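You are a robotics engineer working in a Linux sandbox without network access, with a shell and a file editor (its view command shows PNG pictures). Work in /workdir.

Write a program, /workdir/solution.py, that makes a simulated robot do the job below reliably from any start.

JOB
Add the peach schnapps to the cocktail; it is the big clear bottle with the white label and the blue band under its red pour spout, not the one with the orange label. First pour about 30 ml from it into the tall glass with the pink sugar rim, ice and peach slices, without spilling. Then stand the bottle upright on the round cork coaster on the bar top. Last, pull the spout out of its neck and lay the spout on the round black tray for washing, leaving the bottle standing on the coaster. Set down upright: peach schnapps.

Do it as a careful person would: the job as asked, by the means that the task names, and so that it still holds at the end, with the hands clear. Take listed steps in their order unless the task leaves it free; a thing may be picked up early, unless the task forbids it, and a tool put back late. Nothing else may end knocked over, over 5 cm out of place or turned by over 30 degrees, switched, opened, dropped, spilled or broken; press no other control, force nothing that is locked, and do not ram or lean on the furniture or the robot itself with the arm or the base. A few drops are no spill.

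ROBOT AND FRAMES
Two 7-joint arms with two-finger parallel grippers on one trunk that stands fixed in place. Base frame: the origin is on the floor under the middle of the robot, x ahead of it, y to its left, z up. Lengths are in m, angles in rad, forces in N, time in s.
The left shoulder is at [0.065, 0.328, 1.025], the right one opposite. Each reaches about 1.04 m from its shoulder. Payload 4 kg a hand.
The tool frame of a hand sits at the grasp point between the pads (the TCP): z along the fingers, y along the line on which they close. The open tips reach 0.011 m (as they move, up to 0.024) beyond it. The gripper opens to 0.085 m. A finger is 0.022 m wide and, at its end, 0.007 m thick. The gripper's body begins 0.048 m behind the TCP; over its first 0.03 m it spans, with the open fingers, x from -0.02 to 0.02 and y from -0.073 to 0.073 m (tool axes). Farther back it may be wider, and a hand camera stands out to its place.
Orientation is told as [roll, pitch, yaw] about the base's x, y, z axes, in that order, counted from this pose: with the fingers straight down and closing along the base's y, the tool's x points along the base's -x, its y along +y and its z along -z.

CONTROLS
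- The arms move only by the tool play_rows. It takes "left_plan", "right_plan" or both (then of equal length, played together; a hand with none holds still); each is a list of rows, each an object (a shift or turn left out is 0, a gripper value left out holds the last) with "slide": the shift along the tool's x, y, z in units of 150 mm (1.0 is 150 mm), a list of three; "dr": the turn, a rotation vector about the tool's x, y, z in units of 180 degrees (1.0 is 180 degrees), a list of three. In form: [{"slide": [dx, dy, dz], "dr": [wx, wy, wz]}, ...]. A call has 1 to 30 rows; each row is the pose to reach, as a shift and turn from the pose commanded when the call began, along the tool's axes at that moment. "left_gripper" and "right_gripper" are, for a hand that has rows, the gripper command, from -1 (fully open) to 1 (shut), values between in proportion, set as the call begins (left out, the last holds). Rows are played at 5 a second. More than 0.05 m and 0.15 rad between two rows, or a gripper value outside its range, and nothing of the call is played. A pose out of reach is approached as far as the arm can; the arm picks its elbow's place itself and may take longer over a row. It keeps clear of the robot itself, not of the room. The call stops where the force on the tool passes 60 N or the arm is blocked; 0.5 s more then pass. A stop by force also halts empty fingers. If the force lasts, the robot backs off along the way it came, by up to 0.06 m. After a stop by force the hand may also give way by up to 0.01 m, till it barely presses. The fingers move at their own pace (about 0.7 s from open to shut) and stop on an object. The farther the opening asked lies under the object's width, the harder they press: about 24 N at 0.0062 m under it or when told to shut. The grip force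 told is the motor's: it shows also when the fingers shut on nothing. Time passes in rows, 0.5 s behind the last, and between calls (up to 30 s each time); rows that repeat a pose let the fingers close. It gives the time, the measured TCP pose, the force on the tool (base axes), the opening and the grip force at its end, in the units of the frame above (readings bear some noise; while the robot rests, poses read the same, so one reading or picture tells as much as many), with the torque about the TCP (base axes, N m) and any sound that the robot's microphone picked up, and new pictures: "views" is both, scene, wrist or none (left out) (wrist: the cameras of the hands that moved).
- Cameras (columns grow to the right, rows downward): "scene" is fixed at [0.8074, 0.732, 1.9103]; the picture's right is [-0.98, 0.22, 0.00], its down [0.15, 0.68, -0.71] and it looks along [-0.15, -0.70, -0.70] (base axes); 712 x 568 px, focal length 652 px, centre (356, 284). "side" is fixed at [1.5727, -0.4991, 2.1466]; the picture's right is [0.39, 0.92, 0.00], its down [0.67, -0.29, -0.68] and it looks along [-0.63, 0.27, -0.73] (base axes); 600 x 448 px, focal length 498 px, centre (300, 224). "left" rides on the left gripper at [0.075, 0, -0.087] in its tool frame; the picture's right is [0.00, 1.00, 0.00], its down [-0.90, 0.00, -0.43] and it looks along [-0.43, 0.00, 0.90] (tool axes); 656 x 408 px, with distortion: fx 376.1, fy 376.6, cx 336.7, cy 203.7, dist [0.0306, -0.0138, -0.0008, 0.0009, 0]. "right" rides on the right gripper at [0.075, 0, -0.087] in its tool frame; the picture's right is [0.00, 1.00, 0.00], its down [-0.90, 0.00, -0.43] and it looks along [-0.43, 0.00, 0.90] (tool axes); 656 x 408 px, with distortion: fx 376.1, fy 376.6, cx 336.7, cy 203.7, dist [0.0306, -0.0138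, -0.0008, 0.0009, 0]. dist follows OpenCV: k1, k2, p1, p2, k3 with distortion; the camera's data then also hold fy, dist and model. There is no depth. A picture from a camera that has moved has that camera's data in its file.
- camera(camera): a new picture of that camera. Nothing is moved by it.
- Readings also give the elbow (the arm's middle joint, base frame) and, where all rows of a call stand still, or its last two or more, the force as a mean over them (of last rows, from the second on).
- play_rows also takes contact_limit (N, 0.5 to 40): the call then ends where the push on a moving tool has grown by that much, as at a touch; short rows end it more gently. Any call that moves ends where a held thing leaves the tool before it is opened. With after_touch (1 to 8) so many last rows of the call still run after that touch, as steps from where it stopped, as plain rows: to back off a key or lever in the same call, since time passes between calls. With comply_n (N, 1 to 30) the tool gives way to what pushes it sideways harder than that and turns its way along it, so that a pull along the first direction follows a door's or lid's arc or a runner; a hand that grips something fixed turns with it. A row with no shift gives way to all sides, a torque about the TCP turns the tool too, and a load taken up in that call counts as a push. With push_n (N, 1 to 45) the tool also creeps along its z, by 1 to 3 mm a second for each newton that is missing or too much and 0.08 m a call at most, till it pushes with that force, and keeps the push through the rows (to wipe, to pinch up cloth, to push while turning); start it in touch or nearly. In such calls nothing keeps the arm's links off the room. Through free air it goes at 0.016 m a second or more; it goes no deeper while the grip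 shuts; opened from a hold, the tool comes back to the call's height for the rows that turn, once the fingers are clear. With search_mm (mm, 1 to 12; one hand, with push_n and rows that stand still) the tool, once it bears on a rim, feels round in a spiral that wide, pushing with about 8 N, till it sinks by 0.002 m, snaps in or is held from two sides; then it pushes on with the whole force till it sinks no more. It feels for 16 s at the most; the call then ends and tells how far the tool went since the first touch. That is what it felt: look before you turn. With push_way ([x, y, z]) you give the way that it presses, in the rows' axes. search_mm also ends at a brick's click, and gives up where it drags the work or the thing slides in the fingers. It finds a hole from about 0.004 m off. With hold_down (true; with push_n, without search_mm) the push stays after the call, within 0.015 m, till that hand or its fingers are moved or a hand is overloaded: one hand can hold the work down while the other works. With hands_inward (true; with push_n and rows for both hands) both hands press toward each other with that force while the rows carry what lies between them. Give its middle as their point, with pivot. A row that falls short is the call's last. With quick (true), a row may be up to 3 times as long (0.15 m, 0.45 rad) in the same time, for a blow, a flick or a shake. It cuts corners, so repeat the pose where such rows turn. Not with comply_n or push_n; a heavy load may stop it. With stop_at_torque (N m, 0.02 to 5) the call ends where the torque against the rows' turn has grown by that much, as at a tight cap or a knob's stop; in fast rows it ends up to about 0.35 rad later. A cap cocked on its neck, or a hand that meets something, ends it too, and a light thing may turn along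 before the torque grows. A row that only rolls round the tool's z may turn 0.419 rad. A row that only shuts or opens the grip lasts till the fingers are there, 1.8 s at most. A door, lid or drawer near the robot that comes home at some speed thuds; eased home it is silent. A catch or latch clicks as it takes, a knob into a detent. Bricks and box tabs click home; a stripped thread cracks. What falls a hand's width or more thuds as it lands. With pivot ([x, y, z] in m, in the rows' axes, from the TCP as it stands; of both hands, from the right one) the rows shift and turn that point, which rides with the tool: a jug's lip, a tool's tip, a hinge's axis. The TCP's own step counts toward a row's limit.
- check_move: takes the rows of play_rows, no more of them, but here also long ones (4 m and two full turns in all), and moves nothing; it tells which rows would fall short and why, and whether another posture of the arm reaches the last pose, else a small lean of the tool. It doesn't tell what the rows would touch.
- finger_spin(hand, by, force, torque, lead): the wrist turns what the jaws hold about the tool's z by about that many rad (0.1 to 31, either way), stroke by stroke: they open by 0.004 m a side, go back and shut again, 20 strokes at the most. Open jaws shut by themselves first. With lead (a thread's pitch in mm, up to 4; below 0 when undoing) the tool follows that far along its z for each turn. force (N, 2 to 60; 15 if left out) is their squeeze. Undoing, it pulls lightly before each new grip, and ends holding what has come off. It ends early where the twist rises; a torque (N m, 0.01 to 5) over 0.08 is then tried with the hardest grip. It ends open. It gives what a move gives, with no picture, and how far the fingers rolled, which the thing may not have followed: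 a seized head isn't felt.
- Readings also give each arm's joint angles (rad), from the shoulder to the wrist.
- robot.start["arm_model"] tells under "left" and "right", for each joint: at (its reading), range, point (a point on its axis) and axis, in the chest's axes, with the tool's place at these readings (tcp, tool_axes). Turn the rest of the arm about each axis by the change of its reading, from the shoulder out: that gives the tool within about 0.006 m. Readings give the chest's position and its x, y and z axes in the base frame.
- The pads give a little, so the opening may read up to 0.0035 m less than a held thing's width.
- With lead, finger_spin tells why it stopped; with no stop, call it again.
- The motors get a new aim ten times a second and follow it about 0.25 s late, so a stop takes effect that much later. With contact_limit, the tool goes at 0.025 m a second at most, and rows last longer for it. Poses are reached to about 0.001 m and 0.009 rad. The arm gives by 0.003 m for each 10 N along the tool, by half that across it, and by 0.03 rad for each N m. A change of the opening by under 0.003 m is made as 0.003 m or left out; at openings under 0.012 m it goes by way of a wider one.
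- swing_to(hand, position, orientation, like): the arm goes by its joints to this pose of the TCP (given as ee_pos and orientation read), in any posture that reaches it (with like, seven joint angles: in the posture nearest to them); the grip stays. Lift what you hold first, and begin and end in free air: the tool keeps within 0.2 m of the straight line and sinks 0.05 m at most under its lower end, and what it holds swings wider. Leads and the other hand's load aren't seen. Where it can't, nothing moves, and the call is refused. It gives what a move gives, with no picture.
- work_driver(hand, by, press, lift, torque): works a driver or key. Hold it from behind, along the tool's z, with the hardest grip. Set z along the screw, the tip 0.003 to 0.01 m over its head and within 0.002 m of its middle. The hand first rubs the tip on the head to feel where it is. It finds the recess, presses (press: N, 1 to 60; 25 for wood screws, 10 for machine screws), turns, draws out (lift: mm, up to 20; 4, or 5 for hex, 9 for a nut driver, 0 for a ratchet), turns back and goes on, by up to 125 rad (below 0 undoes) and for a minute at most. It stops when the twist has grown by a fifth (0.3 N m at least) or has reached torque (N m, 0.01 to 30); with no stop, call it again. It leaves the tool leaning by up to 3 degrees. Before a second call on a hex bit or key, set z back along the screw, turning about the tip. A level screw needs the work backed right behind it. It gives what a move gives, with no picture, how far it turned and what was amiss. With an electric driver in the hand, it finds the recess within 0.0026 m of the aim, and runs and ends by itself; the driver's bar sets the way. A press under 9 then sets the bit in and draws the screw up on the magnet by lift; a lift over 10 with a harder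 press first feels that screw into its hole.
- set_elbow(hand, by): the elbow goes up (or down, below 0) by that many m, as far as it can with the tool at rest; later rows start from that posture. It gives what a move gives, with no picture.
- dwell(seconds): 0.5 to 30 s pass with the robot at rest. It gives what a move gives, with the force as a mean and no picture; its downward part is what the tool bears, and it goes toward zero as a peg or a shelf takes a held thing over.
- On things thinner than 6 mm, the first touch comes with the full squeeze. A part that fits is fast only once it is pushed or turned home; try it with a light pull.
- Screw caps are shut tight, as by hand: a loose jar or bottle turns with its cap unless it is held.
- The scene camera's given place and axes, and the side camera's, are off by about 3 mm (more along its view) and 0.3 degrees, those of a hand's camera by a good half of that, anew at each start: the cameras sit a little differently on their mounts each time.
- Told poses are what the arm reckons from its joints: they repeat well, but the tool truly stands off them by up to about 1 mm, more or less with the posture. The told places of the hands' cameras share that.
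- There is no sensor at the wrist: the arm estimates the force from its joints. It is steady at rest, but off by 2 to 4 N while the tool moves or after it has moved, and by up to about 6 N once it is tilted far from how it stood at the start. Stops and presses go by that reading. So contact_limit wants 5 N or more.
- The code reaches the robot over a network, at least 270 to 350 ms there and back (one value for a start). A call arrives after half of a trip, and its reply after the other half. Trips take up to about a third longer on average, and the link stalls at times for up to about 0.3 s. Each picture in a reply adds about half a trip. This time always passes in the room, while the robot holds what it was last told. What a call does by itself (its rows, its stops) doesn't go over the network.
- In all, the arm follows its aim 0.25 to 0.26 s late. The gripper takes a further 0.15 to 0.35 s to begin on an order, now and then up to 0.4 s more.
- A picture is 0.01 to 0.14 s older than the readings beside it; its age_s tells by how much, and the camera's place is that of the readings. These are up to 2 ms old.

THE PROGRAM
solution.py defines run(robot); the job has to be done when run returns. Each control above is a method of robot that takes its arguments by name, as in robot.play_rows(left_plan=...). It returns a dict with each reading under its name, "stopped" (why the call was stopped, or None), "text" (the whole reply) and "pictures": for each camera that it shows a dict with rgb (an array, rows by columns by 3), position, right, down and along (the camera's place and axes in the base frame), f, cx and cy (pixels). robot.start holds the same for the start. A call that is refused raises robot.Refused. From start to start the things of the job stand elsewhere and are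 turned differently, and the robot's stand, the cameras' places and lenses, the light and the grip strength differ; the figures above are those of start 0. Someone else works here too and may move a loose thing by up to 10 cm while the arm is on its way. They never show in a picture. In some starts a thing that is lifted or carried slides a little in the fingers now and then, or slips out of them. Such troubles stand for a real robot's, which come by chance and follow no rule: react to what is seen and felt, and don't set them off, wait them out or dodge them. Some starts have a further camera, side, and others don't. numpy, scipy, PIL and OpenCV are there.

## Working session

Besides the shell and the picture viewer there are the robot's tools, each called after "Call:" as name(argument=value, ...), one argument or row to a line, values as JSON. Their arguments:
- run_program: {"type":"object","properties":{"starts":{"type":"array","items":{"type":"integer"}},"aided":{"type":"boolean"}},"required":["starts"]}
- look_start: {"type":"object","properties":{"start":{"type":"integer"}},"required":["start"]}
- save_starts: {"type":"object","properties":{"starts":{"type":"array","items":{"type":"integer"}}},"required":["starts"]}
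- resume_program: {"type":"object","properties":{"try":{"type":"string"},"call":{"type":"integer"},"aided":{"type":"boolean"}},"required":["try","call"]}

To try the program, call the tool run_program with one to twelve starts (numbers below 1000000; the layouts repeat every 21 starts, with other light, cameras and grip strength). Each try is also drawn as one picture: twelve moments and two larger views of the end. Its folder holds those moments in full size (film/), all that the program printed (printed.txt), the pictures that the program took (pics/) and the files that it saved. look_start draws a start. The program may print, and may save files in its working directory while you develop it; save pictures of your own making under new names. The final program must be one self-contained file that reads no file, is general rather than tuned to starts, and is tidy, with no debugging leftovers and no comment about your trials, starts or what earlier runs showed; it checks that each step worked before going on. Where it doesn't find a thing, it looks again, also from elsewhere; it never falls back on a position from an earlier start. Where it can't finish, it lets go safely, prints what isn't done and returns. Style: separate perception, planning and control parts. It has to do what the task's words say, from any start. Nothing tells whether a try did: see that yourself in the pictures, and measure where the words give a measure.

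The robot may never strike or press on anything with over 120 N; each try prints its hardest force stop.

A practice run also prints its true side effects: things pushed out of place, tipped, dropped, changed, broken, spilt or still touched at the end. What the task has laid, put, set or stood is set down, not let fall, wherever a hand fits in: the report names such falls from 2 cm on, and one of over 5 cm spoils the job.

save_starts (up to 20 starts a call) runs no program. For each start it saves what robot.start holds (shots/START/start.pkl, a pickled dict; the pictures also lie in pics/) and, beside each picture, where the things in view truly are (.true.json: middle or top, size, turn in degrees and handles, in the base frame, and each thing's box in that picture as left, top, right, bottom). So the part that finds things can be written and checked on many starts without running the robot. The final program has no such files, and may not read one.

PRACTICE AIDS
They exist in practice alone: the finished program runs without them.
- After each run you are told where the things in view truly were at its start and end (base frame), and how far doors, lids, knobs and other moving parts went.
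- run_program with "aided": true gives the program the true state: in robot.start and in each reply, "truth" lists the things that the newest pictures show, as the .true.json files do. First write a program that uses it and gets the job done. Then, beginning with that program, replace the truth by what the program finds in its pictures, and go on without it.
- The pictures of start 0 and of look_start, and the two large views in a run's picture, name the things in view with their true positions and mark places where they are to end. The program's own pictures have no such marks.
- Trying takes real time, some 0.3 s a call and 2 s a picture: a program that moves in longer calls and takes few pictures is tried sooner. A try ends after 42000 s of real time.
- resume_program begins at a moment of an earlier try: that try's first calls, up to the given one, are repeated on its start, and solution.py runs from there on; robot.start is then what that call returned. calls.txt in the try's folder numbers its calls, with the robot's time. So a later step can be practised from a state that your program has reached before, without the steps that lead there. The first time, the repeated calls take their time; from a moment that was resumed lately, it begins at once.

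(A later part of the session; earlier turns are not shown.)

```bash
cd /workdir; cat > lay.py <<'E'
import json,glob,pickle,numpy as np,os
for s in range(40):
    th={}
    for f in glob.glob(f'shots/{s}/pics/*.true.json'):
        for t in json.load(open(f))['things']:
            th[(t['name'],tuple(t['centre']))]=t
    st=pickle.load(open(f'shots/{s}/start.pkl','rb'))
    print(s,list(st['pictures']), 'scene',st['pictures']['scene']['position'],st['pictures']['scene']['f'],st['pictures']['scene']['rgb'].shape, 'ee',st['left_ee_pos'],st['right_ee_pos'],st['chest position'])
    for (n,c),t in sorted(th.items()):
        if n in('ice cube','paper straw'): continue
        print('    ',n,c,t['size'],t['yaw'],t['foot_top_z'])
E
python3 lay.py | head -230
```

```text
0 ['scene', 'right', 'left', 'side'] scene [0.8074 0.732  1.9103] 652.4 (568, 712, 3) ee [0.3747, 0.3357, 1.13] [0.3736, -0.3356, 1.1285] [0.0, 0.0001, 1.0248]
     coaster (0.545, 0.209, 0.948) [0.1, 0.1, 0.006] 98.0 [0.945, 0.951]
     ice bucket (0.785, 0.41, 1.005) [0.188, 0.183, 0.12] 90.0 [0.945, 1.065]
     peach schnapps bottle (0.511, -0.035, 1.091) [0.077, 0.077, 0.292] -34.0 [0.945, 1.237]
     peach vodka bottle (0.71, -0.368, 1.088) [0.081, 0.081, 0.286] 114.0 [0.945, 1.231]
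     pour spout (0.511, -0.035, 1.252) [0.03, 0.03, 0.072] -34.0 [1.216, 1.288]
     pour spout (0.71, -0.368, 1.246) [0.03, 0.03, 0.072] 114.0 [1.21, 1.282]
     round tray (0.983, -0.001, 0.957) [0.35, 0.35, 0.024] -90.0 [0.945, 0.969]
     sugar-rimmed glass (0.694, -0.012, 1.058) [0.079, 0.079, 0.226] 90.0 [0.945, 1.171]
1 ['scene', 'right', 'left', 'side'] scene [1.3955 0.5142 1.7145] 651.7 (568, 712, 3) ee [0.3738, 0.335, 1.1294] [0.3736, -0.3351, 1.1292] [0.0001, -0.0, 1.0248]
     coaster (0.5, 0.012, 0.948) [0.1, 0.1, 0.006] -144.0 [0.945, 0.951]
     peach schnapps bottle (0.556, -0.269, 1.091) [0.077, 0.077, 0.292] -121.0 [0.945, 1.237]
     peach vodka bottle (0.71, -0.418, 1.088) [0.081, 0.081, 0.286] 114.0 [0.945, 1.231]
     pour spout (0.556, -0.269, 1.252) [0.03, 0.03, 0.072] -121.0 [1.216, 1.288]
     pour spout (0.71, -0.418, 1.246) [0.03, 0.03, 0.072] 114.0 [1.21, 1.282]
     round tray (0.93, -0.06, 0.957) [0.35, 0.35, 0.024] 90.0 [0.945, 0.969]
     sugar-rimmed glass (0.694, -0.062, 1.058) [0.079, 0.079, 0.226] 90.0 [0.945, 1.171]
2 ['scene', 'right', 'left', 'side'] scene [0.9907 0.7095 1.9277] 633.2 (568, 712, 3) ee [0.3729, 0.3352, 1.1293] [0.3737, -0.3349, 1.1296] [-0.0001, -0.0001, 1.0248]
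     coaster (0.617, 0.168, 0.948) [0.1, 0.1, 0.006] -1.0 [0.945, 0.951]
     peach schnapps bottle (0.507, -0.093, 1.091) [0.077, 0.077, 0.292] 80.0 [0.945, 1.237]
     peach vodka bottle (0.76, -0.318, 1.088) [0.081, 0.081, 0.286] 114.0 [0.945, 1.231]
     pour spout (0.507, -0.093, 1.252) [0.03, 0.03, 0.072] 80.0 [1.216, 1.288]
     pour spout (0.76, -0.318, 1.246) [0.03, 0.03, 0.072] 114.0 [1.21, 1.282]
     round tray (1.033, 0.016, 0.957) [0.35, 0.35, 0.024] -93.0 [0.945, 0.969]
     sugar-rimmed glass (0.744, 0.038, 1.058) [0.079, 0.079, 0.226] 90.0 [0.945, 1.171]
3 ['scene', 'right', 'left', 'side'] scene [ 0.9611 -0.7334  1.9342] 584.7 (568, 712, 3) ee [0.3736, 0.3355, 1.1294] [0.3739, -0.3355, 1.1298] [0.0001, -0.0001, 1.0248]
     coaster (0.522, -0.071, 0.948) [0.1, 0.1, 0.006] 134.0 [0.945, 0.951]
     peach schnapps bottle (0.608, -0.294, 1.091) [0.077, 0.077, 0.292] -77.0 [0.945, 1.237]
     peach vodka bottle (0.71, -0.418, 1.088) [0.081, 0.081, 0.286] 114.0 [0.945, 1.231]
     pour spout (0.608, -0.294, 1.252) [0.03, 0.03, 0.072] -77.0 [1.216, 1.288]
     pour spout (0.71, -0.418, 1.246) [0.03, 0.03, 0.072] 114.0 [1.21, 1.282]
     round tray (1.003, -0.068, 0.957) [0.35, 0.35, 0.024] 5.0 [0.945, 0.969]
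     sugar-rimmed glass (0.694, -0.062, 1.058) [0.079, 0.079, 0.226] 90.0 [0.945, 1.171]
4 ['scene', 'right', 'left', 'side'] scene [0.8535 0.6042 2.0069] 637.4 (568, 712, 3) ee [0.3743, 0.3357, 1.1296] [0.373, -0.336, 1.129] [0.0001, 0.0001, 1.0247]
     coaster (0.464, 0.142, 0.948) [0.1, 0.1, 0.006] 123.0 [0.945, 0.951]
     ice bucket (0.785, 0.41, 1.005) [0.188, 0.183, 0.12] 90.0 [0.945, 1.065]
     peach schnapps bottle (0.534, -0.259, 1.091) [0.077, 0.077, 0.292] -31.0 [0.945, 1.237]
     peach vodka bottle (0.71, -0.368, 1.088) [0.081, 0.081, 0.286] 114.0 [0.945, 1.231]
     pour spout (0.534, -0.259, 1.252) [0.03, 0.03, 0.072] -31.0 [1.216, 1.288]
     pour spout (0.71, -0.368, 1.246) [0.03, 0.03, 0.072] 114.0 [1.21, 1.282]
     round tray (0.93, -0.01, 0.957) [0.35, 0.35, 0.024] 90.0 [0.945, 0.969]
     sugar-rimmed glass (0.694, -0.012, 1.058) [0.079, 0.079, 0.226] 90.0 [0.945, 1.171]
5 ['scene', 'right', 'left', 'side'] scene [ 0.7519 -0.6395  2.0198] 681.9 (568, 712, 3) ee [0.3738, 0.3353, 1.1291] [0.3739, -0.3359, 1.1294] [-0.0, 0.0, 1.0247]
     coaster (0.486, 0.153, 0.948) [0.1, 0.1, 0.006] -92.0 [0.945, 0.951]
     peach schnapps bottle (0.623, -0.106, 1.091) [0.077, 0.077, 0.292] -12.0 [0.945, 1.237]
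     peach vodka bottle (0.71, -0.318, 1.088) [0.081, 0.081, 0.286] 114.0 [0.945, 1.231]
     pour spout (0.623, -0.106, 1.252) [0.03, 0.03, 0.072] -12.0 [1.216, 1.288]
     pour spout (0.71, -0.318, 1.246) [0.03, 0.03, 0.072] 114.0 [1.21, 1.282]
     round tray (0.988, 0.024, 0.957) [0.35, 0.35, 0.024] -94.0 [0.945, 0.969]
     sugar-rimmed glass (0.694, 0.038, 1.058) [0.079, 0.079, 0.226] 90.0 [0.945, 1.171]
6 ['scene', 'right', 'left', 'side'] scene [0.8104 0.584  2.0694] 665.0 (568, 712, 3) ee [0.3735, 0.3355, 1.1296] [0.3738, -0.3352, 1.1293] [-0.0, -0.0002, 1.0248]
     coaster (0.532, 0.184, 0.948) [0.1, 0.1, 0.006] -157.0 [0.945, 0.951]
     ice bucket (0.785, 0.41, 1.005) [0.188, 0.183, 0.12] 90.0 [0.945, 1.065]
     peach schnapps bottle (0.496, 0.027, 1.091) [0.077, 0.077, 0.292] 64.0 [0.945, 1.237]
     peach vodka bottle (0.71, -0.368, 1.088) [0.081, 0.081, 0.286] 114.0 [0.945, 1.231]
     pour spout (0.496, 0.027, 1.252) [0.03, 0.03, 0.072] 64.0 [1.216, 1.288]
     pour spout (0.71, -0.368, 1.246) [0.03, 0.03, 0.072] 114.0 [1.21, 1.282]
     round tray (0.963, -0.02, 0.957) [0.35, 0.35, 0.024] -9.0 [0.945, 0.969]
     sugar-rimmed glass (0.694, -0.012, 1.058) [0.079, 0.079, 0.226] 90.0 [0.945, 1.171]
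7 ['scene', 'right', 'left', 'side'] scene [1.3133 0.5432 1.9136] 627.7 (568, 712, 3) ee [0.3741, 0.3356, 1.1295] [0.3743, -0.3354, 1.1292] [0.0001, -0.0001, 1.0248]
     coaster (0.54, 0.158, 0.948) [0.1, 0.1, 0.006] 133.0 [0.945, 0.951]
     peach schnapps bottle (0.588, -0.193, 1.091) [0.077, 0.077, 0.292] -59.0 [0.945, 1.237]
     peach vodka bottle (0.66, -0.368, 1.088) [0.081, 0.081, 0.286] 114.0 [0.945, 1.231]
     pour spout (0.588, -0.193, 1.252) [0.03, 0.03, 0.072] -59.0 [1.216, 1.288]
     pour spout (0.66, -0.368, 1.246) [0.03, 0.03, 0.072] 114.0 [1.21, 1.282]
     round tray (1.046, -0.012, 0.957) [0.35, 0.35, 0.024] -95.0 [0.945, 0.969]
     sugar-rimmed glass (0.644, -0.012, 1.058) [0.079, 0.079, 0.226] 90.0 [0.945, 1.171]
8 ['scene', 'right', 'left', 'side'] scene [ 0.6863 -0.8707  1.8318] 581.1 (568, 712, 3) ee [0.3741, 0.3352, 1.1298] [0.3738, -0.3359, 1.1287] [0.0, -0.0001, 1.0247]
     coaster (0.508, 0.104, 0.948) [0.1, 0.1, 0.006] 159.0 [0.945, 0.951]
     ice bucket (0.785, 0.41, 1.005) [0.188, 0.183, 0.12] 90.0 [0.945, 1.065]
     peach schnapps bottle (0.62, -0.21, 1.091) [0.077, 0.077, 0.292] 52.0 [0.945, 1.237]
     peach vodka bottle (0.71, -0.368, 1.088) [0.081, 0.081, 0.286] 114.0 [0.945, 1.231]
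     pour spout (0.62, -0.21, 1.252) [0.03, 0.03, 0.072] 52.0 [1.216, 1.288]
     pour spout (0.71, -0.368, 1.246) [0.03, 0.03, 0.072] 114.0 [1.21, 1.282]
     round tray (1.101, -0.006, 0.957) [0.35, 0.35, 0.024] -94.0 [0.945, 0.969]
     sugar-rimmed glass (0.694, -0.012, 1.058) [0.079, 0.079, 0.226] 90.0 [0.945, 1.171]
9 ['scene', 'right', 'left', 'side'] scene [0.9098 0.746  1.8879] 668.2 (568, 712, 3) ee [0.3738, 0.3346, 1.1298] [0.3732, -0.3352, 1.1289] [-0.0001, 0.0001, 1.0245]
     coaster (0.535, -0.072, 0.948) [0.1, 0.1, 0.006] -56.0 [0.945, 0.951]
     peach schnapps bottle (0.671, -0.225, 1.091) [0.077, 0.077, 0.292] -83.0 [0.945, 1.237]
     peach vodka bottle (0.76, -0.418, 1.088) [0.081, 0.081, 0.286] 114.0 [0.945, 1.231]
     pour spout (0.671, -0.225, 1.252) [0.03, 0.03, 0.072] -83.0 [1.216, 1.288]
     pour spout (0.76, -0.418, 1.246) [0.03, 0.03, 0.072] 114.0 [1.21, 1.282]
     round tray (0.98, -0.06, 0.957) [0.35, 0.35, 0.024] 90.0 [0.945, 0.969]
     sugar-rimmed glass (0.744, -0.062, 1.058) [0.079, 0.079, 0.226] 90.0 [0.945, 1.171]
10 ['scene', 'right', 'left', 'side'] scene [0.8827 0.7759 1.8432] 633.5 (568, 712, 3) ee [0.3743, 0.3356, 1.1298] [0.3733, -0.3361, 1.1288] [-0.0001, 0.0001, 1.0248]
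     coaster (0.473, 0.018, 0.948) [0.1, 0.1, 0.006] 109.0 [0.945, 0.951]
     ice bucket (0.735, 0.46, 1.005) [0.188, 0.183, 0.12] 90.0 [0.945, 1.065]
     peach bowl (0.72, -0.57, 0.973) [0.16, 0.156, 0.056] 90.0 [0.945, 1.001]
     peach schnapps bottle (0.462, -0.226, 1.091) [0.077, 0.077, 0.292] -14.0 [0.945, 1.237]
     peach slice (0.698, -0.57, 0.958) [0.053, 0.026, 0.013] -90.0 [0.952, 0.965]
     peach vodka bottle (0.66, -0.318, 1.088) [0.081, 0.081, 0.286] 114.0 [0.945, 1.231]
     pour spout (0.462, -0.226, 1.252) [0.03, 0.03, 0.072] -14.0 [1.216, 1.288]
     pour spout (0.66, -0.318, 1.246) [0.03, 0.03, 0.072] 114.0 [1.21, 1.282]
     round tray (0.965, 0.045, 0.957) [0.35, 0.35, 0.024] 86.0 [0.945, 0.969]
     sugar-rimmed glass (0.644, 0.038, 1.058) [0.079, 0.079, 0.226] 90.0 [0.945, 1.171]
     twist-off cap (0.815, -0.305, 1.171) [0.032, 0.032, 0.008] 120.0 [1.167, 1.175]
11 ['scene', 'right', 'left', 'side'] scene [ 0.87   -0.8579  1.8184] 596.6 (568, 712, 3) ee [0.3739, 0.3356, 1.1293] [0.3736, -0.3351, 1.1295] [0.0, -0.0001, 1.0247]
     coaster (0.562, 0.113, 0.948) [0.1, 0.1, 0.006] 81.0 [0.945, 0.951]
     peach schnapps bottle (0.503, -0.104, 1.091) [0.077, 0.077, 0.292] -9.0 [0.945, 1.237]
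     peach vodka bottle (0.76, -0.418, 1.088) [0.081, 0.081, 0.286] 114.0 [0.945, 1.231]
     pour spout (0.503, -0.104, 1.252) [0.03, 0.03, 0.072] -9.0 [1.216, 1.288]
     pour spout (0.76, -0.418, 1.246) [0.03, 0.03, 0.072] 114.0 [1.21, 1.282]
     round tray (1.024, -0.076, 0.957) [0.35, 0.35, 0.024] 90.0 [0.945, 0.969]
     sugar-rimmed glass (0.744, -0.062, 1.058) [0.079, 0.079, 0.226] 90.0 [0.945, 1.171]
12 ['scene', 'right', 'left', 'side'] scene [0.5869 0.8457 1.7167] 631.9 (568, 712, 3) ee [0.3734, 0.3352, 1.1291] [0.3738, -0.3355, 1.1293] [0.0001, 0.0001, 1.0247]
     coaster (0.459, 0.172, 0.948) [0.1, 0.1, 0.006] 113.0 [0.945, 0.951]
     ice bucket (0.735, 0.46, 1.005) [0.188, 0.183, 0.12] 90.0 [0.945, 1.065]
     peach bowl (0.72, -0.57, 0.973) [0.16, 0.156, 0.056] 90.0 [0.945, 1.001]
     peach schnapps bottle (0.441, -0.228, 1.091) [0.077, 0.077, 0.292] 67.0 [0.945, 1.237]
     peach vodka bottle (0.66, -0.318, 1.088) [0.081, 0.081, 0.286] 114.0 [0.945, 1.231]
     pour spout (0.441, -0.228, 1.252) [0.03, 0.03, 0.072] 67.0 [1.216, 1.288]
     pour spout (0.66, -0.318, 1.246) [0.03, 0.03, 0.072] 114.0 [1.21, 1.282]
     round tray (0.88, 0.04, 0.957) [0.35, 0.35, 0.024] 90.0 [0.945, 0.969]
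     sugar-rimmed glass (0.644, 0.038, 1.058) [0.079, 0.079, 0.226] 90.0 [0.945, 1.171]
     twist-off cap (0.815, -0.305, 1.171) [0.032, 0.032, 0.008] 120.0 [1.167, 1.175]
13 ['scene', 'right', 'left', 'side'] scene [1.1707 0.6938 1.7666] 636.8 (568, 712, 3) ee [0.3737, 0.3352, 1.1292] [0.3741, -0.3357, 1.1293] [0.0001, 0.0001, 1.0245]
     coaster (0.508, 0.039, 0.948) [0.1, 0.1, 0.006] -128.0 [0.945, 0.951]
     peach schnapps bottle (0.629, -0.179, 1.091) [0.077, 0.077, 0.292] -171.0 [0.945, 1.237]
     peach vodka bottle (0.71, -0.418, 1.088) [0.081, 0.081, 0.286] 114.0 [0.945, 1.231]
     pour spout (0.629, -0.179, 1.252) [0.03, 0.03, 0.072] -171.0 [1.216, 1.288]
     pour spout (0.71, -0.418, 1.246) [0.03, 0.03, 0.072] 114.0 [1.21, 1.282]
     round tray (0.93, -0.06, 0.957) [0.35, 0.35, 0.024] 90.0 [0.945, 0.969]
     sugar-rimmed glass (0.694, -0.062, 1.058) [0.079, 0.079, 0.226] 90.0 [0.945, 1.171]
14 ['scene', 'right', 'left', 'side'] scene [0.6582 0.578  2.0274] 682.3 (568, 712, 3) ee [0.3738, 0.3354, 1.1287] [0.3738, -0.3355, 1.1291] [-0.0001, -0.0, 1.0249]
     coaster (0.473, 0.054, 0.948) [0.1, 0.1, 0.006] -60.0 [0.945, 0.951]
     ice bucket (0.735, 0.41, 1.005) [0.188, 0.183, 0.12] 90.0 [0.945, 1.065]
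     peach schnapps bottle (0.46, -0.145, 1.091) [0.077, 0.077, 0.292] 43.0 [0.945, 1.237]
     peach vodka bottle (0.66, -0.368, 1.088) [0.081, 0.081, 0.286] 114.0 [0.945, 1.231]
     pour spout (0.46, -0.145, 1.252) [0.03, 0.03, 0.072] 43.0 [1.216, 1.288]
     pour spout (0.66, -0.368, 1.246) [0.03, 0.03, 0.072] 114.0 [1.21, 1.282]
     round tray (0.88, -0.01, 0.957) [0.35, 0.35, 0.024] 90.0 [0.945, 0.969]
     sugar-rimmed glass (0.644, -0.012, 1.058) [0.079, 0.079, 0.226] 90.0 [0.945, 1.171]
15 ['scene', 'right', 'left', 'side'] scene [1.2114 0.5678 1.85  ] 641.4 (568, 712, 3) ee [0.374, 0.335, 1.1293] [0.374, -0.3355, 1.1289] [0.0, 0.0, 1.0249]
     coaster (0.645, 0.167, 0.948) [0.1, 0.1, 0.006] -11.0 [0.945, 0.951]
     peach schnapps bottle (0.602, -0.262, 1.091) [0.077, 0.077, 0.292] 17.0 [0.945, 1.237]
     peach vodka bottle (0.71, -0.418, 1.088) [0.081, 0.081, 0.286] 114.0 [0.945, 1.231]
     pour spout (0.602, -0.262, 1.252) [0.03, 0.03, 0.072] 17.0 [1.216, 1.288]
     pour spout (0.71, -0.418, 1.246) [0.03, 0.03, 0.072] 114.0 [1.21, 1.282]
     round tray (0.93, -0.06, 0.957) [0.35, 0.35, 0.024] 90.0 [0.945, 0.969]
     sugar-rimmed glass (0.694, -0.062, 1.058) [0.079, 0.079, 0.226] 90.0 [0.945, 1.171]
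16 ['scene', 'right', 'left', 'side'] scene [1.1809 0.3675 1.9915] 614.5 (568, 712, 3) ee [0.3735, 0.335, 1.1294] [0.3736, -0.3353, 1.1293] [0.0001, -0.0001, 1.0249]
     coaster (0.539, 0.065, 0.948) [0.1, 0.1, 0.006] -153.0 [0.945, 0.951]
     peach schnapps bottle (0.555, -0.137, 1.091) [0.077, 0.077, 0.292] 21.0 [0.945, 1.237]
     peach vodka bottle (0.71, -0.368, 1.088) [0.081, 0.081, 0.286] 114.0 [0.945, 1.231]
     pour spout (0.555, -0.137, 1.252) [0.03, 0.03, 0.072] 21.0 [1.216, 1.288]
     pour spout (0.71, -0.368, 1.246) [0.03, 0.03, 0.072] 114.0 [1.21, 1.282]
     round tray (0.93, -0.01, 0.957) [0.35, 0.35, 0.024] 90.0 [0.945, 0.969]
     sugar-rimmed glass (0.694, -0.012, 1.058) [0.079, 0.079, 0.226] 90.0 [0.945, 1.171]
17 ['scene', 'right', 'left', 'side'] scene [ 1.4809 -0.0921  1.7567] 513.3 (568, 712, 3) ee [0.3739, 0.3364, 1.1299] [0.3735, -0.3354, 1.1291] [0.0001, 0.0001, 1.0249]
     coaster (0.432, 0.144, 0.948) [0.1, 0.1, 0.006] 9.0 [0.945, 0.951]
     peach schnapps bottle (0.513, -0.11, 1.091) [0.077, 0.077, 0.292] -12.0 [0.945, 1.237]
     peach vodka bottle (0.66, -0.418, 1.088) [0.081, 0.081, 0.286] 114.0 [0.945, 1.231]
     pour spout (0.513, -0.11, 1.252) [0.03, 0.03, 0.072] -12.0 [1.216, 1.288]
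     pour spout (0.66, -0.418, 1.246) [0.03, 0.03, 0.072] 114.0 [1.21, 1.282]
     round tray (0.88, -0.06, 0.957) [0.35, 0.35, 0.024] 90.0 [0.945, 0.969]
     sugar-rimmed glass (0.644, -0.062, 1.058) [0.079, 0.079, 0.226] 90.0 [0.945, 1.171]
18 ['scene', 'right', 'left', 'side'] scene [1.1332 0.4164 2.0173] 674.3 (568, 712, 3) ee [0.3738, 0.3356, 1.1293] [0.3738, -0.3356, 1.129] [-0.0, 0.0, 1.0248]
     coaster (0.551, -0.026, 0.948) [0.1, 0.1, 0.006] -8.0 [0.945, 0.951]
     peach schnapps bottle (0.574, -0.151, 1.091) [0.077, 0.077, 0.292] 100.0 [0.945, 1.237]
     peach vodka bottle (0.71, -0.418, 1.088) [0.081, 0.081, 0.286] 114.0 [0.945, 1.231]
     pour spout (0.574, -0.151, 1.252) [0.03, 0.03, 0.072] 100.0 [1.216, 1.288]
     pour spout (0.71, -0.418, 1.246) [0.03, 0.03, 0.072] 114.0 [1.21, 1.282]
     round tray (0.93, -0.06, 0.957) [0.35, 0.35, 0.024] 90.0 [0.945, 0.969]
     sugar-rimmed glass (0.694, -0.062, 1.058) [0.079, 0.079, 0.226] 90.0 [0.945, 1.171]
19 ['scene', 'right', 'left', 'side'] scene [0.9315 0.6416 1.9099] 711.6 (568, 712, 3) ee [0.3731, 0.3351, 1.1286] [0.3735, -0.3356, 1.1296] [-0.0, 0.0001, 1.0248]
     coaster (0.412, 0.239, 0.948) [0.1, 0.1, 0.006] -163.0 [0.945, 0.951]
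     ice bucket (0.735, 0.46, 1.005) [0.188, 0.183, 0.12] 90.0 [0.945, 1.065]
     peach schnapps bottle (0.539, 0.054, 1.091) [0.077, 0.077, 0.292] -86.0 [0.945, 1.237]
     peach vodka bottle (0.66, -0.318, 1.088) [0.081, 0.081, 0.286] 114.0 [0.945, 1.231]
     pour spout (0.539, 0.054, 1.252) [0.03, 0.03, 0.072] -86.0 [1.216, 1.288]
     pour spout (0.66, -0.318, 1.246) [0.03, 0.03, 0.072] 114.0 [1.21, 1.282]
     round tray (0.88, 0.04, 0.957) [0.35, 0.35, 0.024] 90.0 [0.945, 0.969]
     sugar-rimmed glass (0.644, 0.038, 1.058) [0.079, 0.079, 0.226] 90.0 [0.945, 1.171]
20 ['scene', 'right', 'left', 'side'] scene [1.1552 0.7143 1.8041] 621.1 (568, 712, 3) ee [0.3735, 0.3357, 1.1293] [0.3742, -0.3356, 1.1284] [0.0002, -0.0, 1.025]
     coaster (0.69, 0.175, 0.948) [0.1, 0.1, 0.006] 34.0 [0.945, 0.951]
     peach schnapps bottle (0.509, -0.128, 1.091) [0.077, 0.077, 0.292] 82.0 [0.945, 1.237]
     peach vodka bottle (0.76, -0.368, 1.088) [0.081, 0.081, 0.286] 114.0 [0.945, 1.231]
     pour spout (0.509, -0.128, 1.252) [0.03, 0.03, 0.072] 82.0 [1.216, 1.288]
     pour spout (0.76, -0.368, 1.246) [0.03, 0.03, 0.072] 114.0 [1.21, 1.282]
     round tray (0.99, -0.023, 0.957) [0.35, 0.35, 0.024] -179.0 [0.945, 0.969]
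     sugar-rimmed glass (0.744, -0.012, 1.058) [0.079, 0.079, 0.226] 90.0 [0.945, 1.171]
21 ['scene', 'right', 'left', 'side'] scene [0.9129 0.718  1.9017] 640.9 (568, 712, 3) ee [0.3738, 0.3353, 1.1293] [0.3734, -0.3347, 1.1291] [-0.0001, -0.0001, 1.0247]
     coaster (0.545, 0.209, 0.948) [0.1, 0.1, 0.006] 98.0 [0.945, 0.951]
     ice bucket (0.785, 0.41, 1.005) [0.188, 0.183, 0.12] 90.0 [0.945, 1.065]
     peach schnapps bottle (0.511, -0.035, 1.091) [0.077, 0.077, 0.292] -34.0 [0.945, 1.237]
     peach vodka bottle (0.71, -0.368, 1.088) [0.081, 0.081, 0.286] 114.0 [0.945, 1.231]
     pour spout (0.511, -0.035, 1.252) [0.03, 0.03, 0.072] -34.0 [1.216, 1.288]
     pour spout (0.71, -0.368, 1.246) [0.03, 0.03, 0.072] 114.0 [1.21, 1.282]
     round tray (0.983, -0.001, 0.957) [0.35, 0.35, 0.024] -90.0 [0.945, 0.969]
     sugar-rimmed glass (0.694, -0.012, 1.058) [0.079, 0.079, 0.226] 90.0 [0.945, 1.171]
22 ['scene', 'right', 'left', 'side'] scene [1.3352 0.5648 1.743 ] 642.3 (568, 712, 3) ee [0.3738, 0.3356, 1.1294] [0.3737, -0.3347, 1.1291] [0.0001, -0.0, 1.0248]
     coaster (0.5, 0.012, 0.948) [0.1, 0.1, 0.006] -144.0 [0.945, 0.951]
     peach schnapps bottle (0.556, -0.269, 1.091) [0.077, 0.077, 0.292] -121.0 [0.945, 1.237]
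     peach vodka bottle (0.71, -0.418, 1.088) [0.081, 0.081, 0.286] 114.0 [0.945, 1.231]
     pour spout (0.556, -0.269, 1.252) [0.03, 0.03, 0.072] -121.0 [1.216, 1.288]
     pour spout (0.71, -0.418, 1.246) [0.03, 0.03, 0.072] 114.0 [1.21, 1.282]
     round tray (0.93, -0.06, 0.957) [0.35, 0.35, 0.024] 90.0 [0.945, 0.969]
     sugar-rimmed glass (0.694, -0.062, 1.058) [0.079, 0.079, 0.226] 90.0 [0.945, 1.171]
23 ['scene', 'right', 'left', 'side'] scene [ 0.756  -0.6408  2.0328] 587.0 (568, 712, 3) ee [0.3737, 0.3349, 1.1296] [0.3735, -0.3361, 1.129] [-0.0, -0.0, 1.0248]
     coaster (0.617, 0.168, 0.948) [0.1, 0.1, 0.006] -1.0 [0.945, 0.951]
     peach schnapps bottle (0.507, -0.093, 1.091) [0.077, 0.077, 0.292] 80.0 [0.945, 1.237]
     peach vodka bottle (0.76, -0.318, 1.088) [0.081, 0.081, 0.286] 114.0 [0.945, 1.231]
     pour spout (0.507, -0.093, 1.252) [0.03, 0.03, 0.072] 80.0 [1.216, 1.288]
     pour spout (0.76, -0.318, 1.246) [0.03, 0.03, 0.072] 114.0 [1.21, 1.282]
     round tray (1.033, 0.016, 0.957) [0.35, 0.35, 0.024] -93.0 [0.945, 0.969]
     sugar-rimmed glass (0.744, 0.038, 1.058) [0.079, 0.079, 0.226] 90.0 [0.945, 1.171]
24 ['scene', 'right', 'left', 'side'] scene [0.6967 0.7583 1.9375] 646.2 (568, 712, 3) ee [0.3738, 0.3352, 1.1294] [0.3727, -0.3352, 1.1288] [0.0001, 0.0, 1.0247]
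     coaster (0.522, -0.071, 0.948) [0.1, 0.1, 0.006] 134.0 [0.945, 0.951]
     peach schnapps bottle (0.608, -0.294, 1.091) [0.077, 0.077, 0.292] -77.0 [0.945, 1.237]
     peach vodka bottle (0.71, -0.418, 1.088) [0.081, 0.081, 0.286] 114.0 [0.945, 1.231]
     pour spout (0.608, -0.294, 1.252) [0.03, 0.03, 0.072] -77.0 [1.216, 1.288]
     pour spout (0.71, -0.418, 1.246) [0.03, 0.03, 0.072] 114.0 [1.21, 1.282]
     round tray (1.003, -0.068, 0.957) [0.35, 0.35, 0.024] 5.0 [0.945, 0.969]
     sugar-rimmed glass (0.694, -0.062, 1.058) [0.079, 0.079, 0.226] 90.0 [0.945, 1.171]
25 ['scene', 'right', 'left', 'side'] scene [1.1771 0.6502 1.7909] 643.4 (568, 712, 3) ee [0.3738, 0.3347, 1.1292] [0.3738, -0.3357, 1.1294] [-0.0001, 0.0002, 1.0245]
     coaster (0.464, 0.142, 0.948) [0.1, 0.1, 0.006] 123.0 [0.945, 0.951]
     ice bucket (0.785, 0.41, 1.005) [0.188, 0.183, 0.12] 90.0 [0.945, 1.065]
     peach schnapps bottle (0.534, -0.259, 1.091) [0.077, 0.077, 0.292] -31.0 [0.945, 1.237]
     peach vodka bottle (0.71, -0.368, 1.088) [0.081, 0.081, 0.286] 114.0 [0.945, 1.231]
     pour spout (0.534, -0.259, 1.252) [0.03, 0.03, 0.072] -31.0 [1.216, 1.288]
     pour spout (0.71, -0.368, 1.246) [0.03, 0.03, 0.072] 114.0 [1.21, 1.282]
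     round tray (0.93, -0.01, 0.957) [0.35, 0.35, 0.024] 90.0 [0.945, 0.969]
     sugar-rimmed glass (0.694, -0.012, 1.058) [0.079, 0.079, 0.226] 90.0 [0.945, 1.171]
26 ['scene', 'right', 'left', 'side'] scene [ 0.8892 -0.7968  1.8341] 644.5 (568, 712, 3) ee [0.3734, 0.3356, 1.1296] [0.3735, -0.3351, 1.1291] [-0.0001, -0.0, 1.0249]
     coaster (0.486, 0.153, 0.948) [0.1, 0.1, 0.006] -92.0 [0.945, 0.951]
     peach schnapps bottle (0.623, -0.106, 1.091) [0.077, 0.077, 0.292] -12.0 [0.945, 1.237]
     peach vodka bottle (0.71, -0.318, 1.088) [0.081, 0.081, 0.286] 114.0 [0.945, 1.231]
     pour spout (0.623, -0.106, 1.252) [0.03, 0.03, 0.072] -12.0 [1.216, 1.288]
     pour spout (0.71, -0.318, 1.246) [0.03, 0.03, 0.072] 114.0 [1.21, 1.282]
     round tray (0.988, 0.024, 0.957) [0.35, 0.35, 0.024] -94.0 [0.945, 0.969]
```

```bash
cd /workdir; mkdir -p tmp; cat > mont.py <<'E'
import sys,cv2,numpy as np
def mont(files,out,cols=3,w=660):
    ims=[]
    for f in files:
        im=cv2.imread(f) if isinstance(f,str) else f
        if im is None: im=np.zeros((100,130,3),np.uint8)
        im=cv2.resize(im,(w,int(im.shape[0]*w/im.shape[1])),interpolation=cv2.INTER_AREA if w<im.shape[1] else cv2.INTER_CUBIC)
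        if isinstance(f,str): cv2.putText(im,f[-34:],(3,14),0,0.45,(0,255,0),1)
        ims.append(im)
    h=max(i.shape[0] for i in ims)
    rows=(len(ims)+cols-1)//cols
    M=np.zeros((rows*h,cols*w,3),np.uint8)
    for k,i in enumerate(ims):
        M[k//cols*h:k//cols*h+i.shape[0],k%cols*w:k%cols*w+w]=i
    cv2.imwrite(out,M)
if __name__=='__main__':
    mont(sys.argv[4:],sys.argv[1],int(sys.argv[2]),int(sys.argv[3]))
E
python3 mont.py tmp/a.png 3 660 shots/{1,2,3,4,5,6}/pics/000_scene.png;python3 mont.py tmp/b.png 3 660 shots/{7,8,9,10,11,12}/pics/000_scene.png; python3 mont.py tmp/c.png 3 660 shots/{13,14,15,16,17,18,19,20,21}/pics/000_scene.png
```

```text
(no output)
```

View /workdir/tmp/a.png

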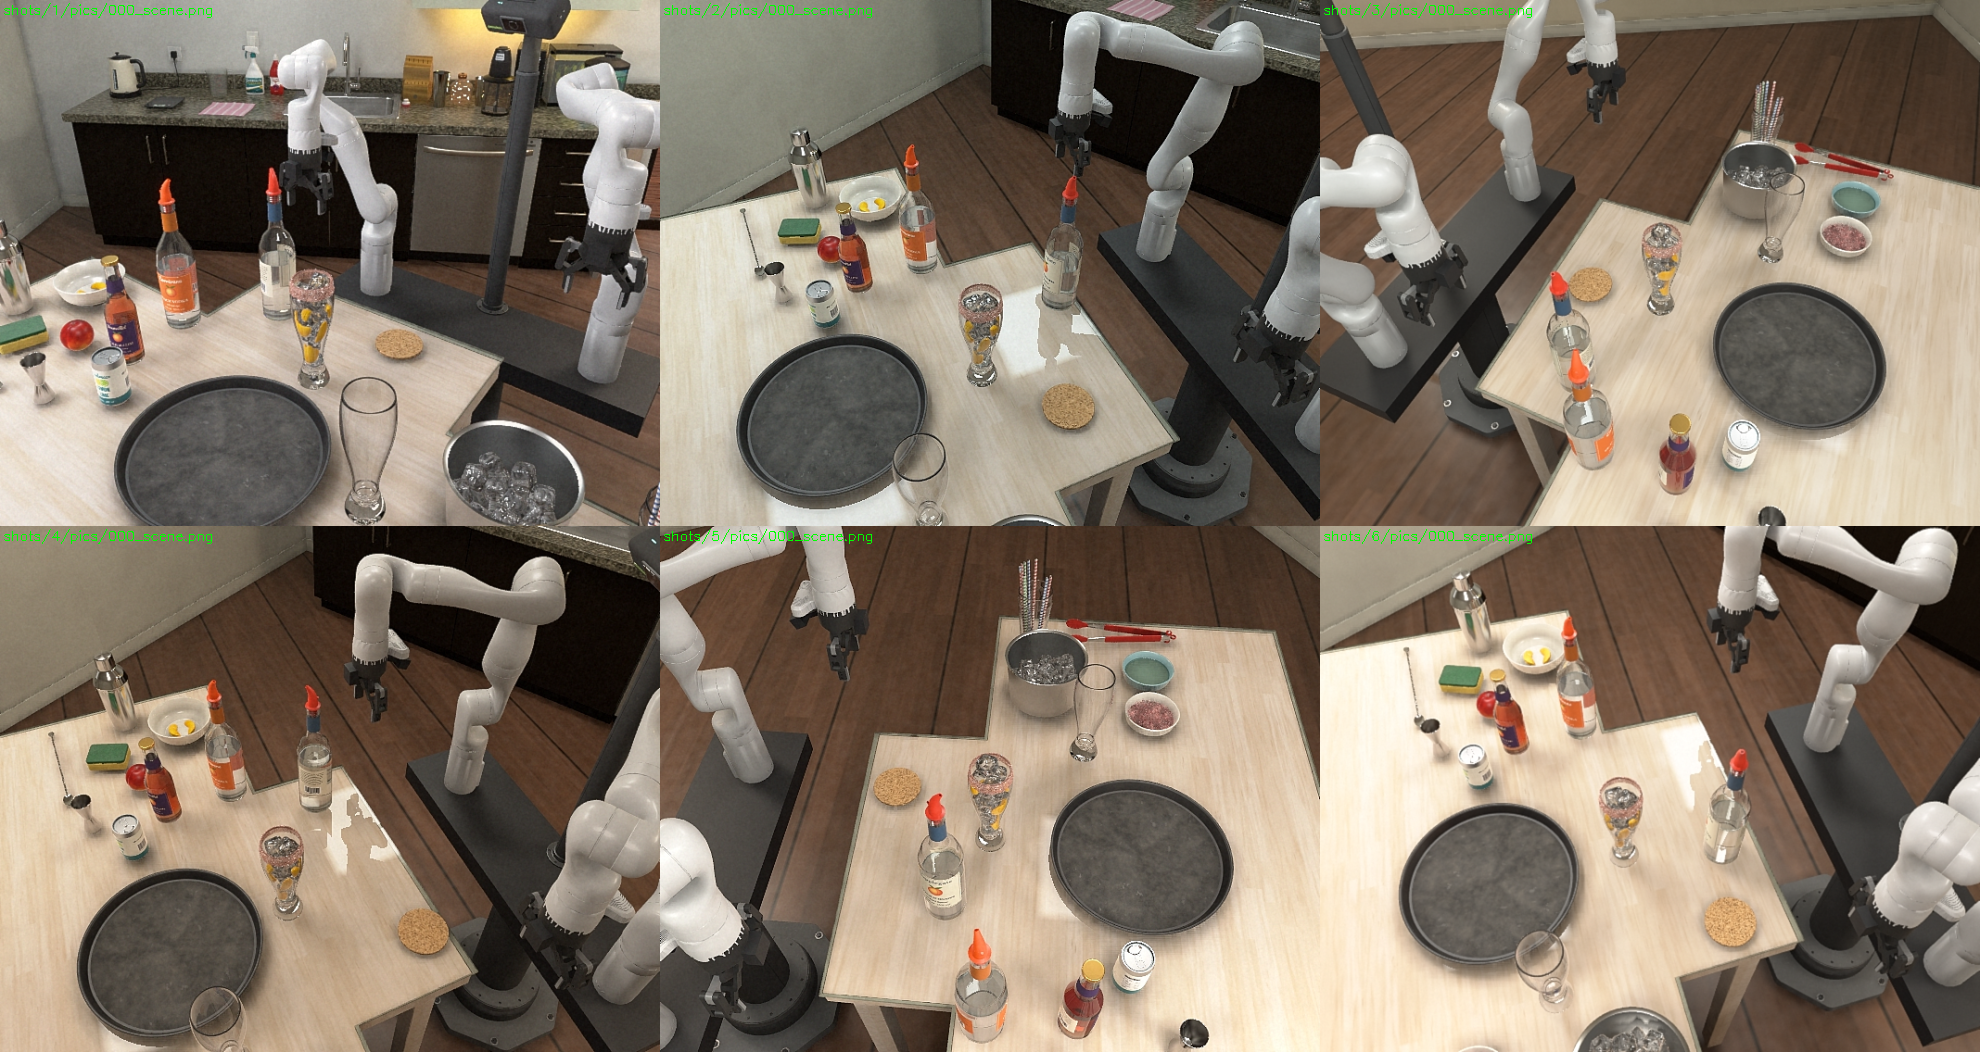

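```bash
cd /workdir; cat > zoom.py <<'E'
import json,cv2,numpy as np,pickle
from mont import mont
ims=[]
for s in [0,1,2,4,5,7,13,17,19,20]:
    im=cv2.imread(f'shots/{s}/pics/000_scene.png')
    for t in json.load(open(f'shots/{s}/pics/000_scene.true.json'))['things']:
        if t['name']=='peach schnapps bottle':
            l,tp,r,b=t['box']; cx=(l+r)//2
            c=im[max(0,tp-40):tp+150,cx-35:cx+35].copy()
            c=cv2.resize(c,None,fx=4,fy=4,interpolation=cv2.INTER_CUBIC)
            cv2.putText(c,f"{s} {t['yaw']}",(3,20),0,0.7,(0,255,0),2)
            ims.append(c)
mont(ims[:6],'tmp/a.png',6,280)
n=0
for s in range(40):
    st=pickle.load(open(f'shots/{s}/start.pkl','rb'))
    if 'side' not in st['pictures']: print('no side',s)
E
python3 zoom.py
```

```text
(no output)
```

View /workdir/tmp/a.png

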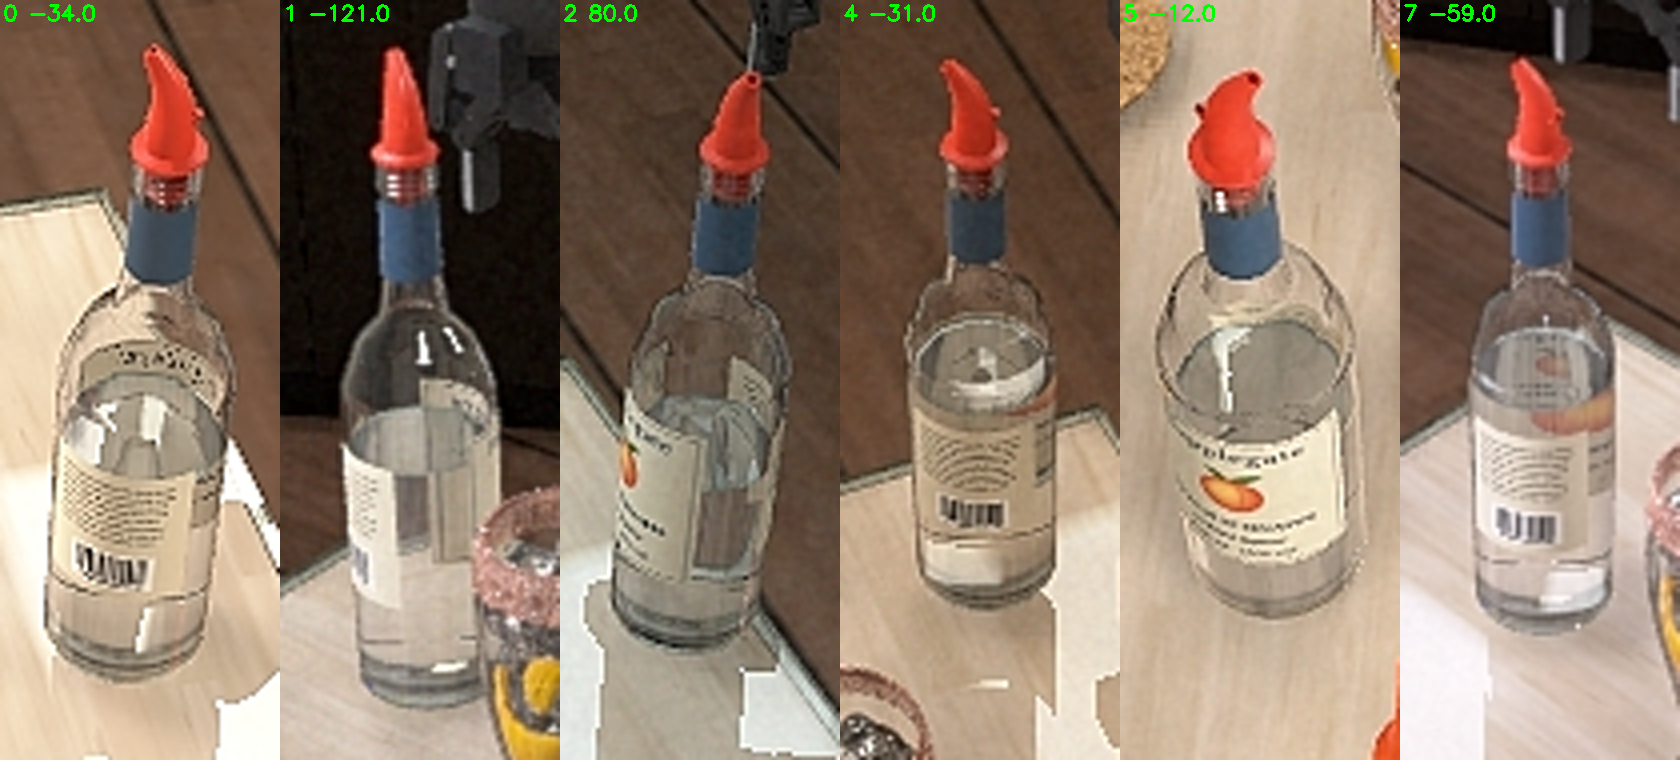

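```bash
cd /workdir
cat > truth.py <<'E'
import json,glob,pickle,numpy as np
def things(s):
    th={}
    for f in glob.glob(f'/workdir/shots/{s}/pics/*.true.json'):
        for t in json.load(open(f))['things']:
            if t['name'] in('ice cube','paper straw','pour spout'): continue
            th[t['name']]=t
    return th
def start(s): return pickle.load(open(f'/workdir/shots/{s}/start.pkl','rb'))
if __name__=='__main__':
    for s in range(21):
        t=things(s); g=np.array(t['sugar-rimmed glass']['centre'][:2])
        f=lambda n:np.round(np.array(t[n]['centre'][:2]),3).tolist()
        print(s,'B',f('peach schnapps bottle'),t['peach schnapps bottle']['yaw'],'G',f('sugar-rimmed glass'),'C',f('coaster'),'T',f('round tray'),'dBG %.3f dBV %.3f dCG %.3f'%(np.linalg.norm(f('peach schnapps bottle')-g),np.linalg.norm(np.array(f('peach schnapps bottle'))-f('peach vodka bottle')),np.linalg.norm(f('coaster')-g)))
E
python3 truth.py
cat > kin.py <<'E'
import numpy as np
from scipy.spatial.transform import Rotation as Rot
def rot(axis,a):
    x,y,z=axis; c,s=np.cos(a),np.sin(a); C=1-c
    return np.array([[c+x*x*C,x*y*C-z*s,x*z*C+y*s],[y*x*C+z*s,c+y*y*C,y*z*C-x*s],[z*x*C-y*s,z*y*C+x*s,c+z*z*C]])
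class Kin:
    def __init__(s,m,chest):
        s.at=np.array(m['at']); s.lo,s.hi=np.array(m['range']).T
        s.pt=np.array(m['point'])+chest; s.ax=np.array(m['axis']); s.ax/=np.linalg.norm(s.ax,axis=1)[:,None]
        s.tcp=np.array(m['tcp'])+chest; s.R=Rot.from_matrix(np.array(m['tool_axes']).T).as_matrix()
    def fk(s,q):
        R=np.eye(3); t=np.zeros(3); P=[];A=[]
        for i in range(7):
            P.append(R@s.pt[i]+t); A.append(R@s.ax[i])
            r=rot(s.ax[i],q[i]-s.at[i]); t=t+R@(s.pt[i]-r@s.pt[i]); R=R@r
        return R@s.tcp+t,R@s.R,np.array(P),np.array(A)
    def ik(s,p,R,q,it=60):
        q=np.array(q,float)
        for _ in range(it):
            p1,R1,P,A=s.fk(q)
            e=np.r_[p-p1,0.3*Rot.from_matrix(R@R1.T).as_rotvec()]
            if np.linalg.norm(e)<3e-4: return q
            J=np.r_[np.cross(A,p1-P).T,0.3*A.T]
            dq=J.T@np.linalg.solve(J@J.T+1e-4*np.eye(6),e)
            dq*=min(1,0.4/np.abs(dq).max())
            q=np.clip(q+dq,s.lo+0.03,s.hi-0.03)
        return None
def side_R(az,tilt=0):
    z=np.array([np.cos(az)*np.cos(tilt),np.sin(az)*np.cos(tilt),-np.sin(tilt)])
    y=np.array([np.sin(az),-np.cos(az),0]); return np.c_[np.cross(y,z),y,z]
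E
cat > t1.py <<'E'
from kin import *; from truth import *
st=start(0); K=Kin(st['arm_model']['right'],np.array(st['chest position']))
np.set_printoptions(precision=2,suppress=True,linewidth=200)
print(side_R(0))
rng=np.random.default_rng(0)
for p,az in [((0.44,-0.228,1.06),70),((0.62,-0.21,1.06),40),((0.47,-0.01,1.27),90),((0.55,0.2,1.06),60)]:
    sols=[]
    for k in range(60):
        q=K.ik(np.array(p),side_R(np.radians(az)),rng.uniform(K.lo,K.hi))
        if q is not None:
            P=K.fk(q)[2]
            if P[3,2]>1.2 and q[1]>0 and q[5]>0: sols.append((q,P[3]))
    print(p,az)
    for q,e in sorted(sols,key=lambda s:s[1][1])[:6]: print('   ',q,e)
E
python3 t1.py
```

```text
0 B [0.511, -0.035] -34.0 G [0.694, -0.012] C [0.545, 0.209] T [0.983, -0.001] dBG 0.184 dBV 0.388 dCG 0.267
1 B [0.556, -0.269] -121.0 G [0.694, -0.062] C [0.5, 0.012] T [0.93, -0.06] dBG 0.249 dBV 0.214 dCG 0.208
2 B [0.507, -0.093] 80.0 G [0.744, 0.038] C [0.617, 0.168] T [1.033, 0.016] dBG 0.271 dBV 0.339 dCG 0.182
3 B [0.608, -0.294] -77.0 G [0.694, -0.062] C [0.522, -0.071] T [1.003, -0.068] dBG 0.247 dBV 0.161 dCG 0.172
4 B [0.534, -0.259] -31.0 G [0.694, -0.012] C [0.464, 0.142] T [0.93, -0.01] dBG 0.294 dBV 0.207 dCG 0.277
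5 B [0.623, -0.106] -12.0 G [0.694, 0.038] C [0.486, 0.153] T [0.988, 0.024] dBG 0.161 dBV 0.229 dCG 0.238
6 B [0.496, 0.027] 64.0 G [0.694, -0.012] C [0.532, 0.184] T [0.963, -0.02] dBG 0.202 dBV 0.449 dCG 0.254
7 B [0.588, -0.193] -59.0 G [0.644, -0.012] C [0.54, 0.158] T [1.046, -0.012] dBG 0.189 dBV 0.189 dCG 0.199
8 B [0.62, -0.21] 52.0 G [0.694, -0.012] C [0.508, 0.104] T [1.101, -0.006] dBG 0.211 dBV 0.182 dCG 0.219
9 B [0.671, -0.225] -83.0 G [0.744, -0.062] C [0.535, -0.072] T [0.98, -0.06] dBG 0.179 dBV 0.213 dCG 0.209
10 B [0.462, -0.226] -14.0 G [0.644, 0.038] C [0.473, 0.018] T [0.965, 0.045] dBG 0.321 dBV 0.218 dCG 0.172
11 B [0.503, -0.104] -9.0 G [0.744, -0.062] C [0.562, 0.113] T [1.024, -0.076] dBG 0.245 dBV 0.406 dCG 0.252
12 B [0.441, -0.228] 67.0 G [0.644, 0.038] C [0.459, 0.172] T [0.88, 0.04] dBG 0.335 dBV 0.237 dCG 0.228
13 B [0.629, -0.179] -171.0 G [0.694, -0.062] C [0.508, 0.039] T [0.93, -0.06] dBG 0.134 dBV 0.252 dCG 0.212
14 B [0.46, -0.145] 43.0 G [0.644, -0.012] C [0.473, 0.054] T [0.88, -0.01] dBG 0.227 dBV 0.300 dCG 0.183
15 B [0.602, -0.262] 17.0 G [0.694, -0.062] C [0.645, 0.167] T [0.93, -0.06] dBG 0.220 dBV 0.190 dCG 0.234
16 B [0.555, -0.137] 21.0 G [0.694, -0.012] C [0.539, 0.065] T [0.93, -0.01] dBG 0.187 dBV 0.278 dCG 0.173
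17 B [0.513, -0.11] -12.0 G [0.644, -0.062] C [0.432, 0.144] T [0.88, -0.06] dBG 0.140 dBV 0.341 dCG 0.296
18 B [0.574, -0.151] 100.0 G [0.694, -0.062] C [0.551, -0.026] T [0.93, -0.06] dBG 0.149 dBV 0.300 dCG 0.147
19 B [0.539, 0.054] -86.0 G [0.644, 0.038] C [0.412, 0.239] T [0.88, 0.04] dBG 0.106 dBV 0.391 dCG 0.307
20 B [0.509, -0.128] 82.0 G [0.744, -0.012] C [0.69, 0.175] T [0.99, -0.023] dBG 0.262 dBV 0.347 dCG 0.195
[[ 0.  0.  1.]
 [ 0. -1.  0.]
 [ 1.  0. -0.]]
(0.44, -0.228, 1.06) 70
    [-0.68  0.64 -0.1   2.24 -1.31  1.58  2.87] [ 0.25 -0.49  1.36]
    [-0.17  0.7   0.6   2.25 -1.36  2.    2.97] [ 0.33 -0.38  1.34]
    [-0.16  0.71  0.62  2.26 -1.36  2.01  2.97] [ 0.33 -0.38  1.34]
    [-0.16  0.71  0.62  2.26 -1.36  2.01  2.97] [ 0.33 -0.38  1.34]
(0.62, -0.21, 1.06) 40
    [-0.79  0.81 -0.77  2.22 -2.21  0.99 -3.02] [ 0.27 -0.55  1.32]
    [-0.06  0.64  0.25  2.25 -2.2   1.54  2.84] [ 0.31 -0.35  1.36]
    [ 0.35  0.78  0.84  2.26 -2.29  1.85  2.58] [ 0.35 -0.23  1.32]
    [ 0.38  0.81  0.91  2.26 -2.31  1.89  2.54] [ 0.35 -0.22  1.31]
    [ 0.48  0.92  1.08  2.27 -2.37  2.01  2.42] [ 0.36 -0.18  1.28]
(0.47, -0.01, 1.27) 90
    [-0.78  0.97 -1.66  1.73 -0.63  0.6   1.59] [ 0.29 -0.58  1.27]
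    [-0.75  0.65 -1.25  1.73 -1.16  0.95  1.96] [ 0.24 -0.51  1.36]
    [-0.68  0.55 -1.07  1.73 -1.27  1.08  2.02] [ 0.22 -0.47  1.39]
    [-0.56  0.46 -0.84  1.73 -1.37  1.22  2.05] [ 0.21 -0.43  1.4 ]
    [-0.55  0.45 -0.82  1.73 -1.38  1.23  2.05] [ 0.21 -0.43  1.41]
    [ 0.6   0.39  0.8   1.77 -1.75  1.84  2.05] [ 0.2  -0.24  1.41]
(0.55, 0.2, 1.06) 60
    [ 0.03  1.06 -1.04  1.91 -2.87  0.85 -2.45] [ 0.42 -0.33  1.24]
    [ 0.35  0.79 -0.46  1.92 -2.73  1.01 -3.02] [ 0.34 -0.23  1.32]
    [ 0.58  0.74 -0.12  1.93 -2.71  1.1   3.02] [ 0.3  -0.18  1.34]
    [ 0.58  0.74 -0.12  1.93 -2.71  1.1   3.02] [ 0.3  -0.18  1.34]
```

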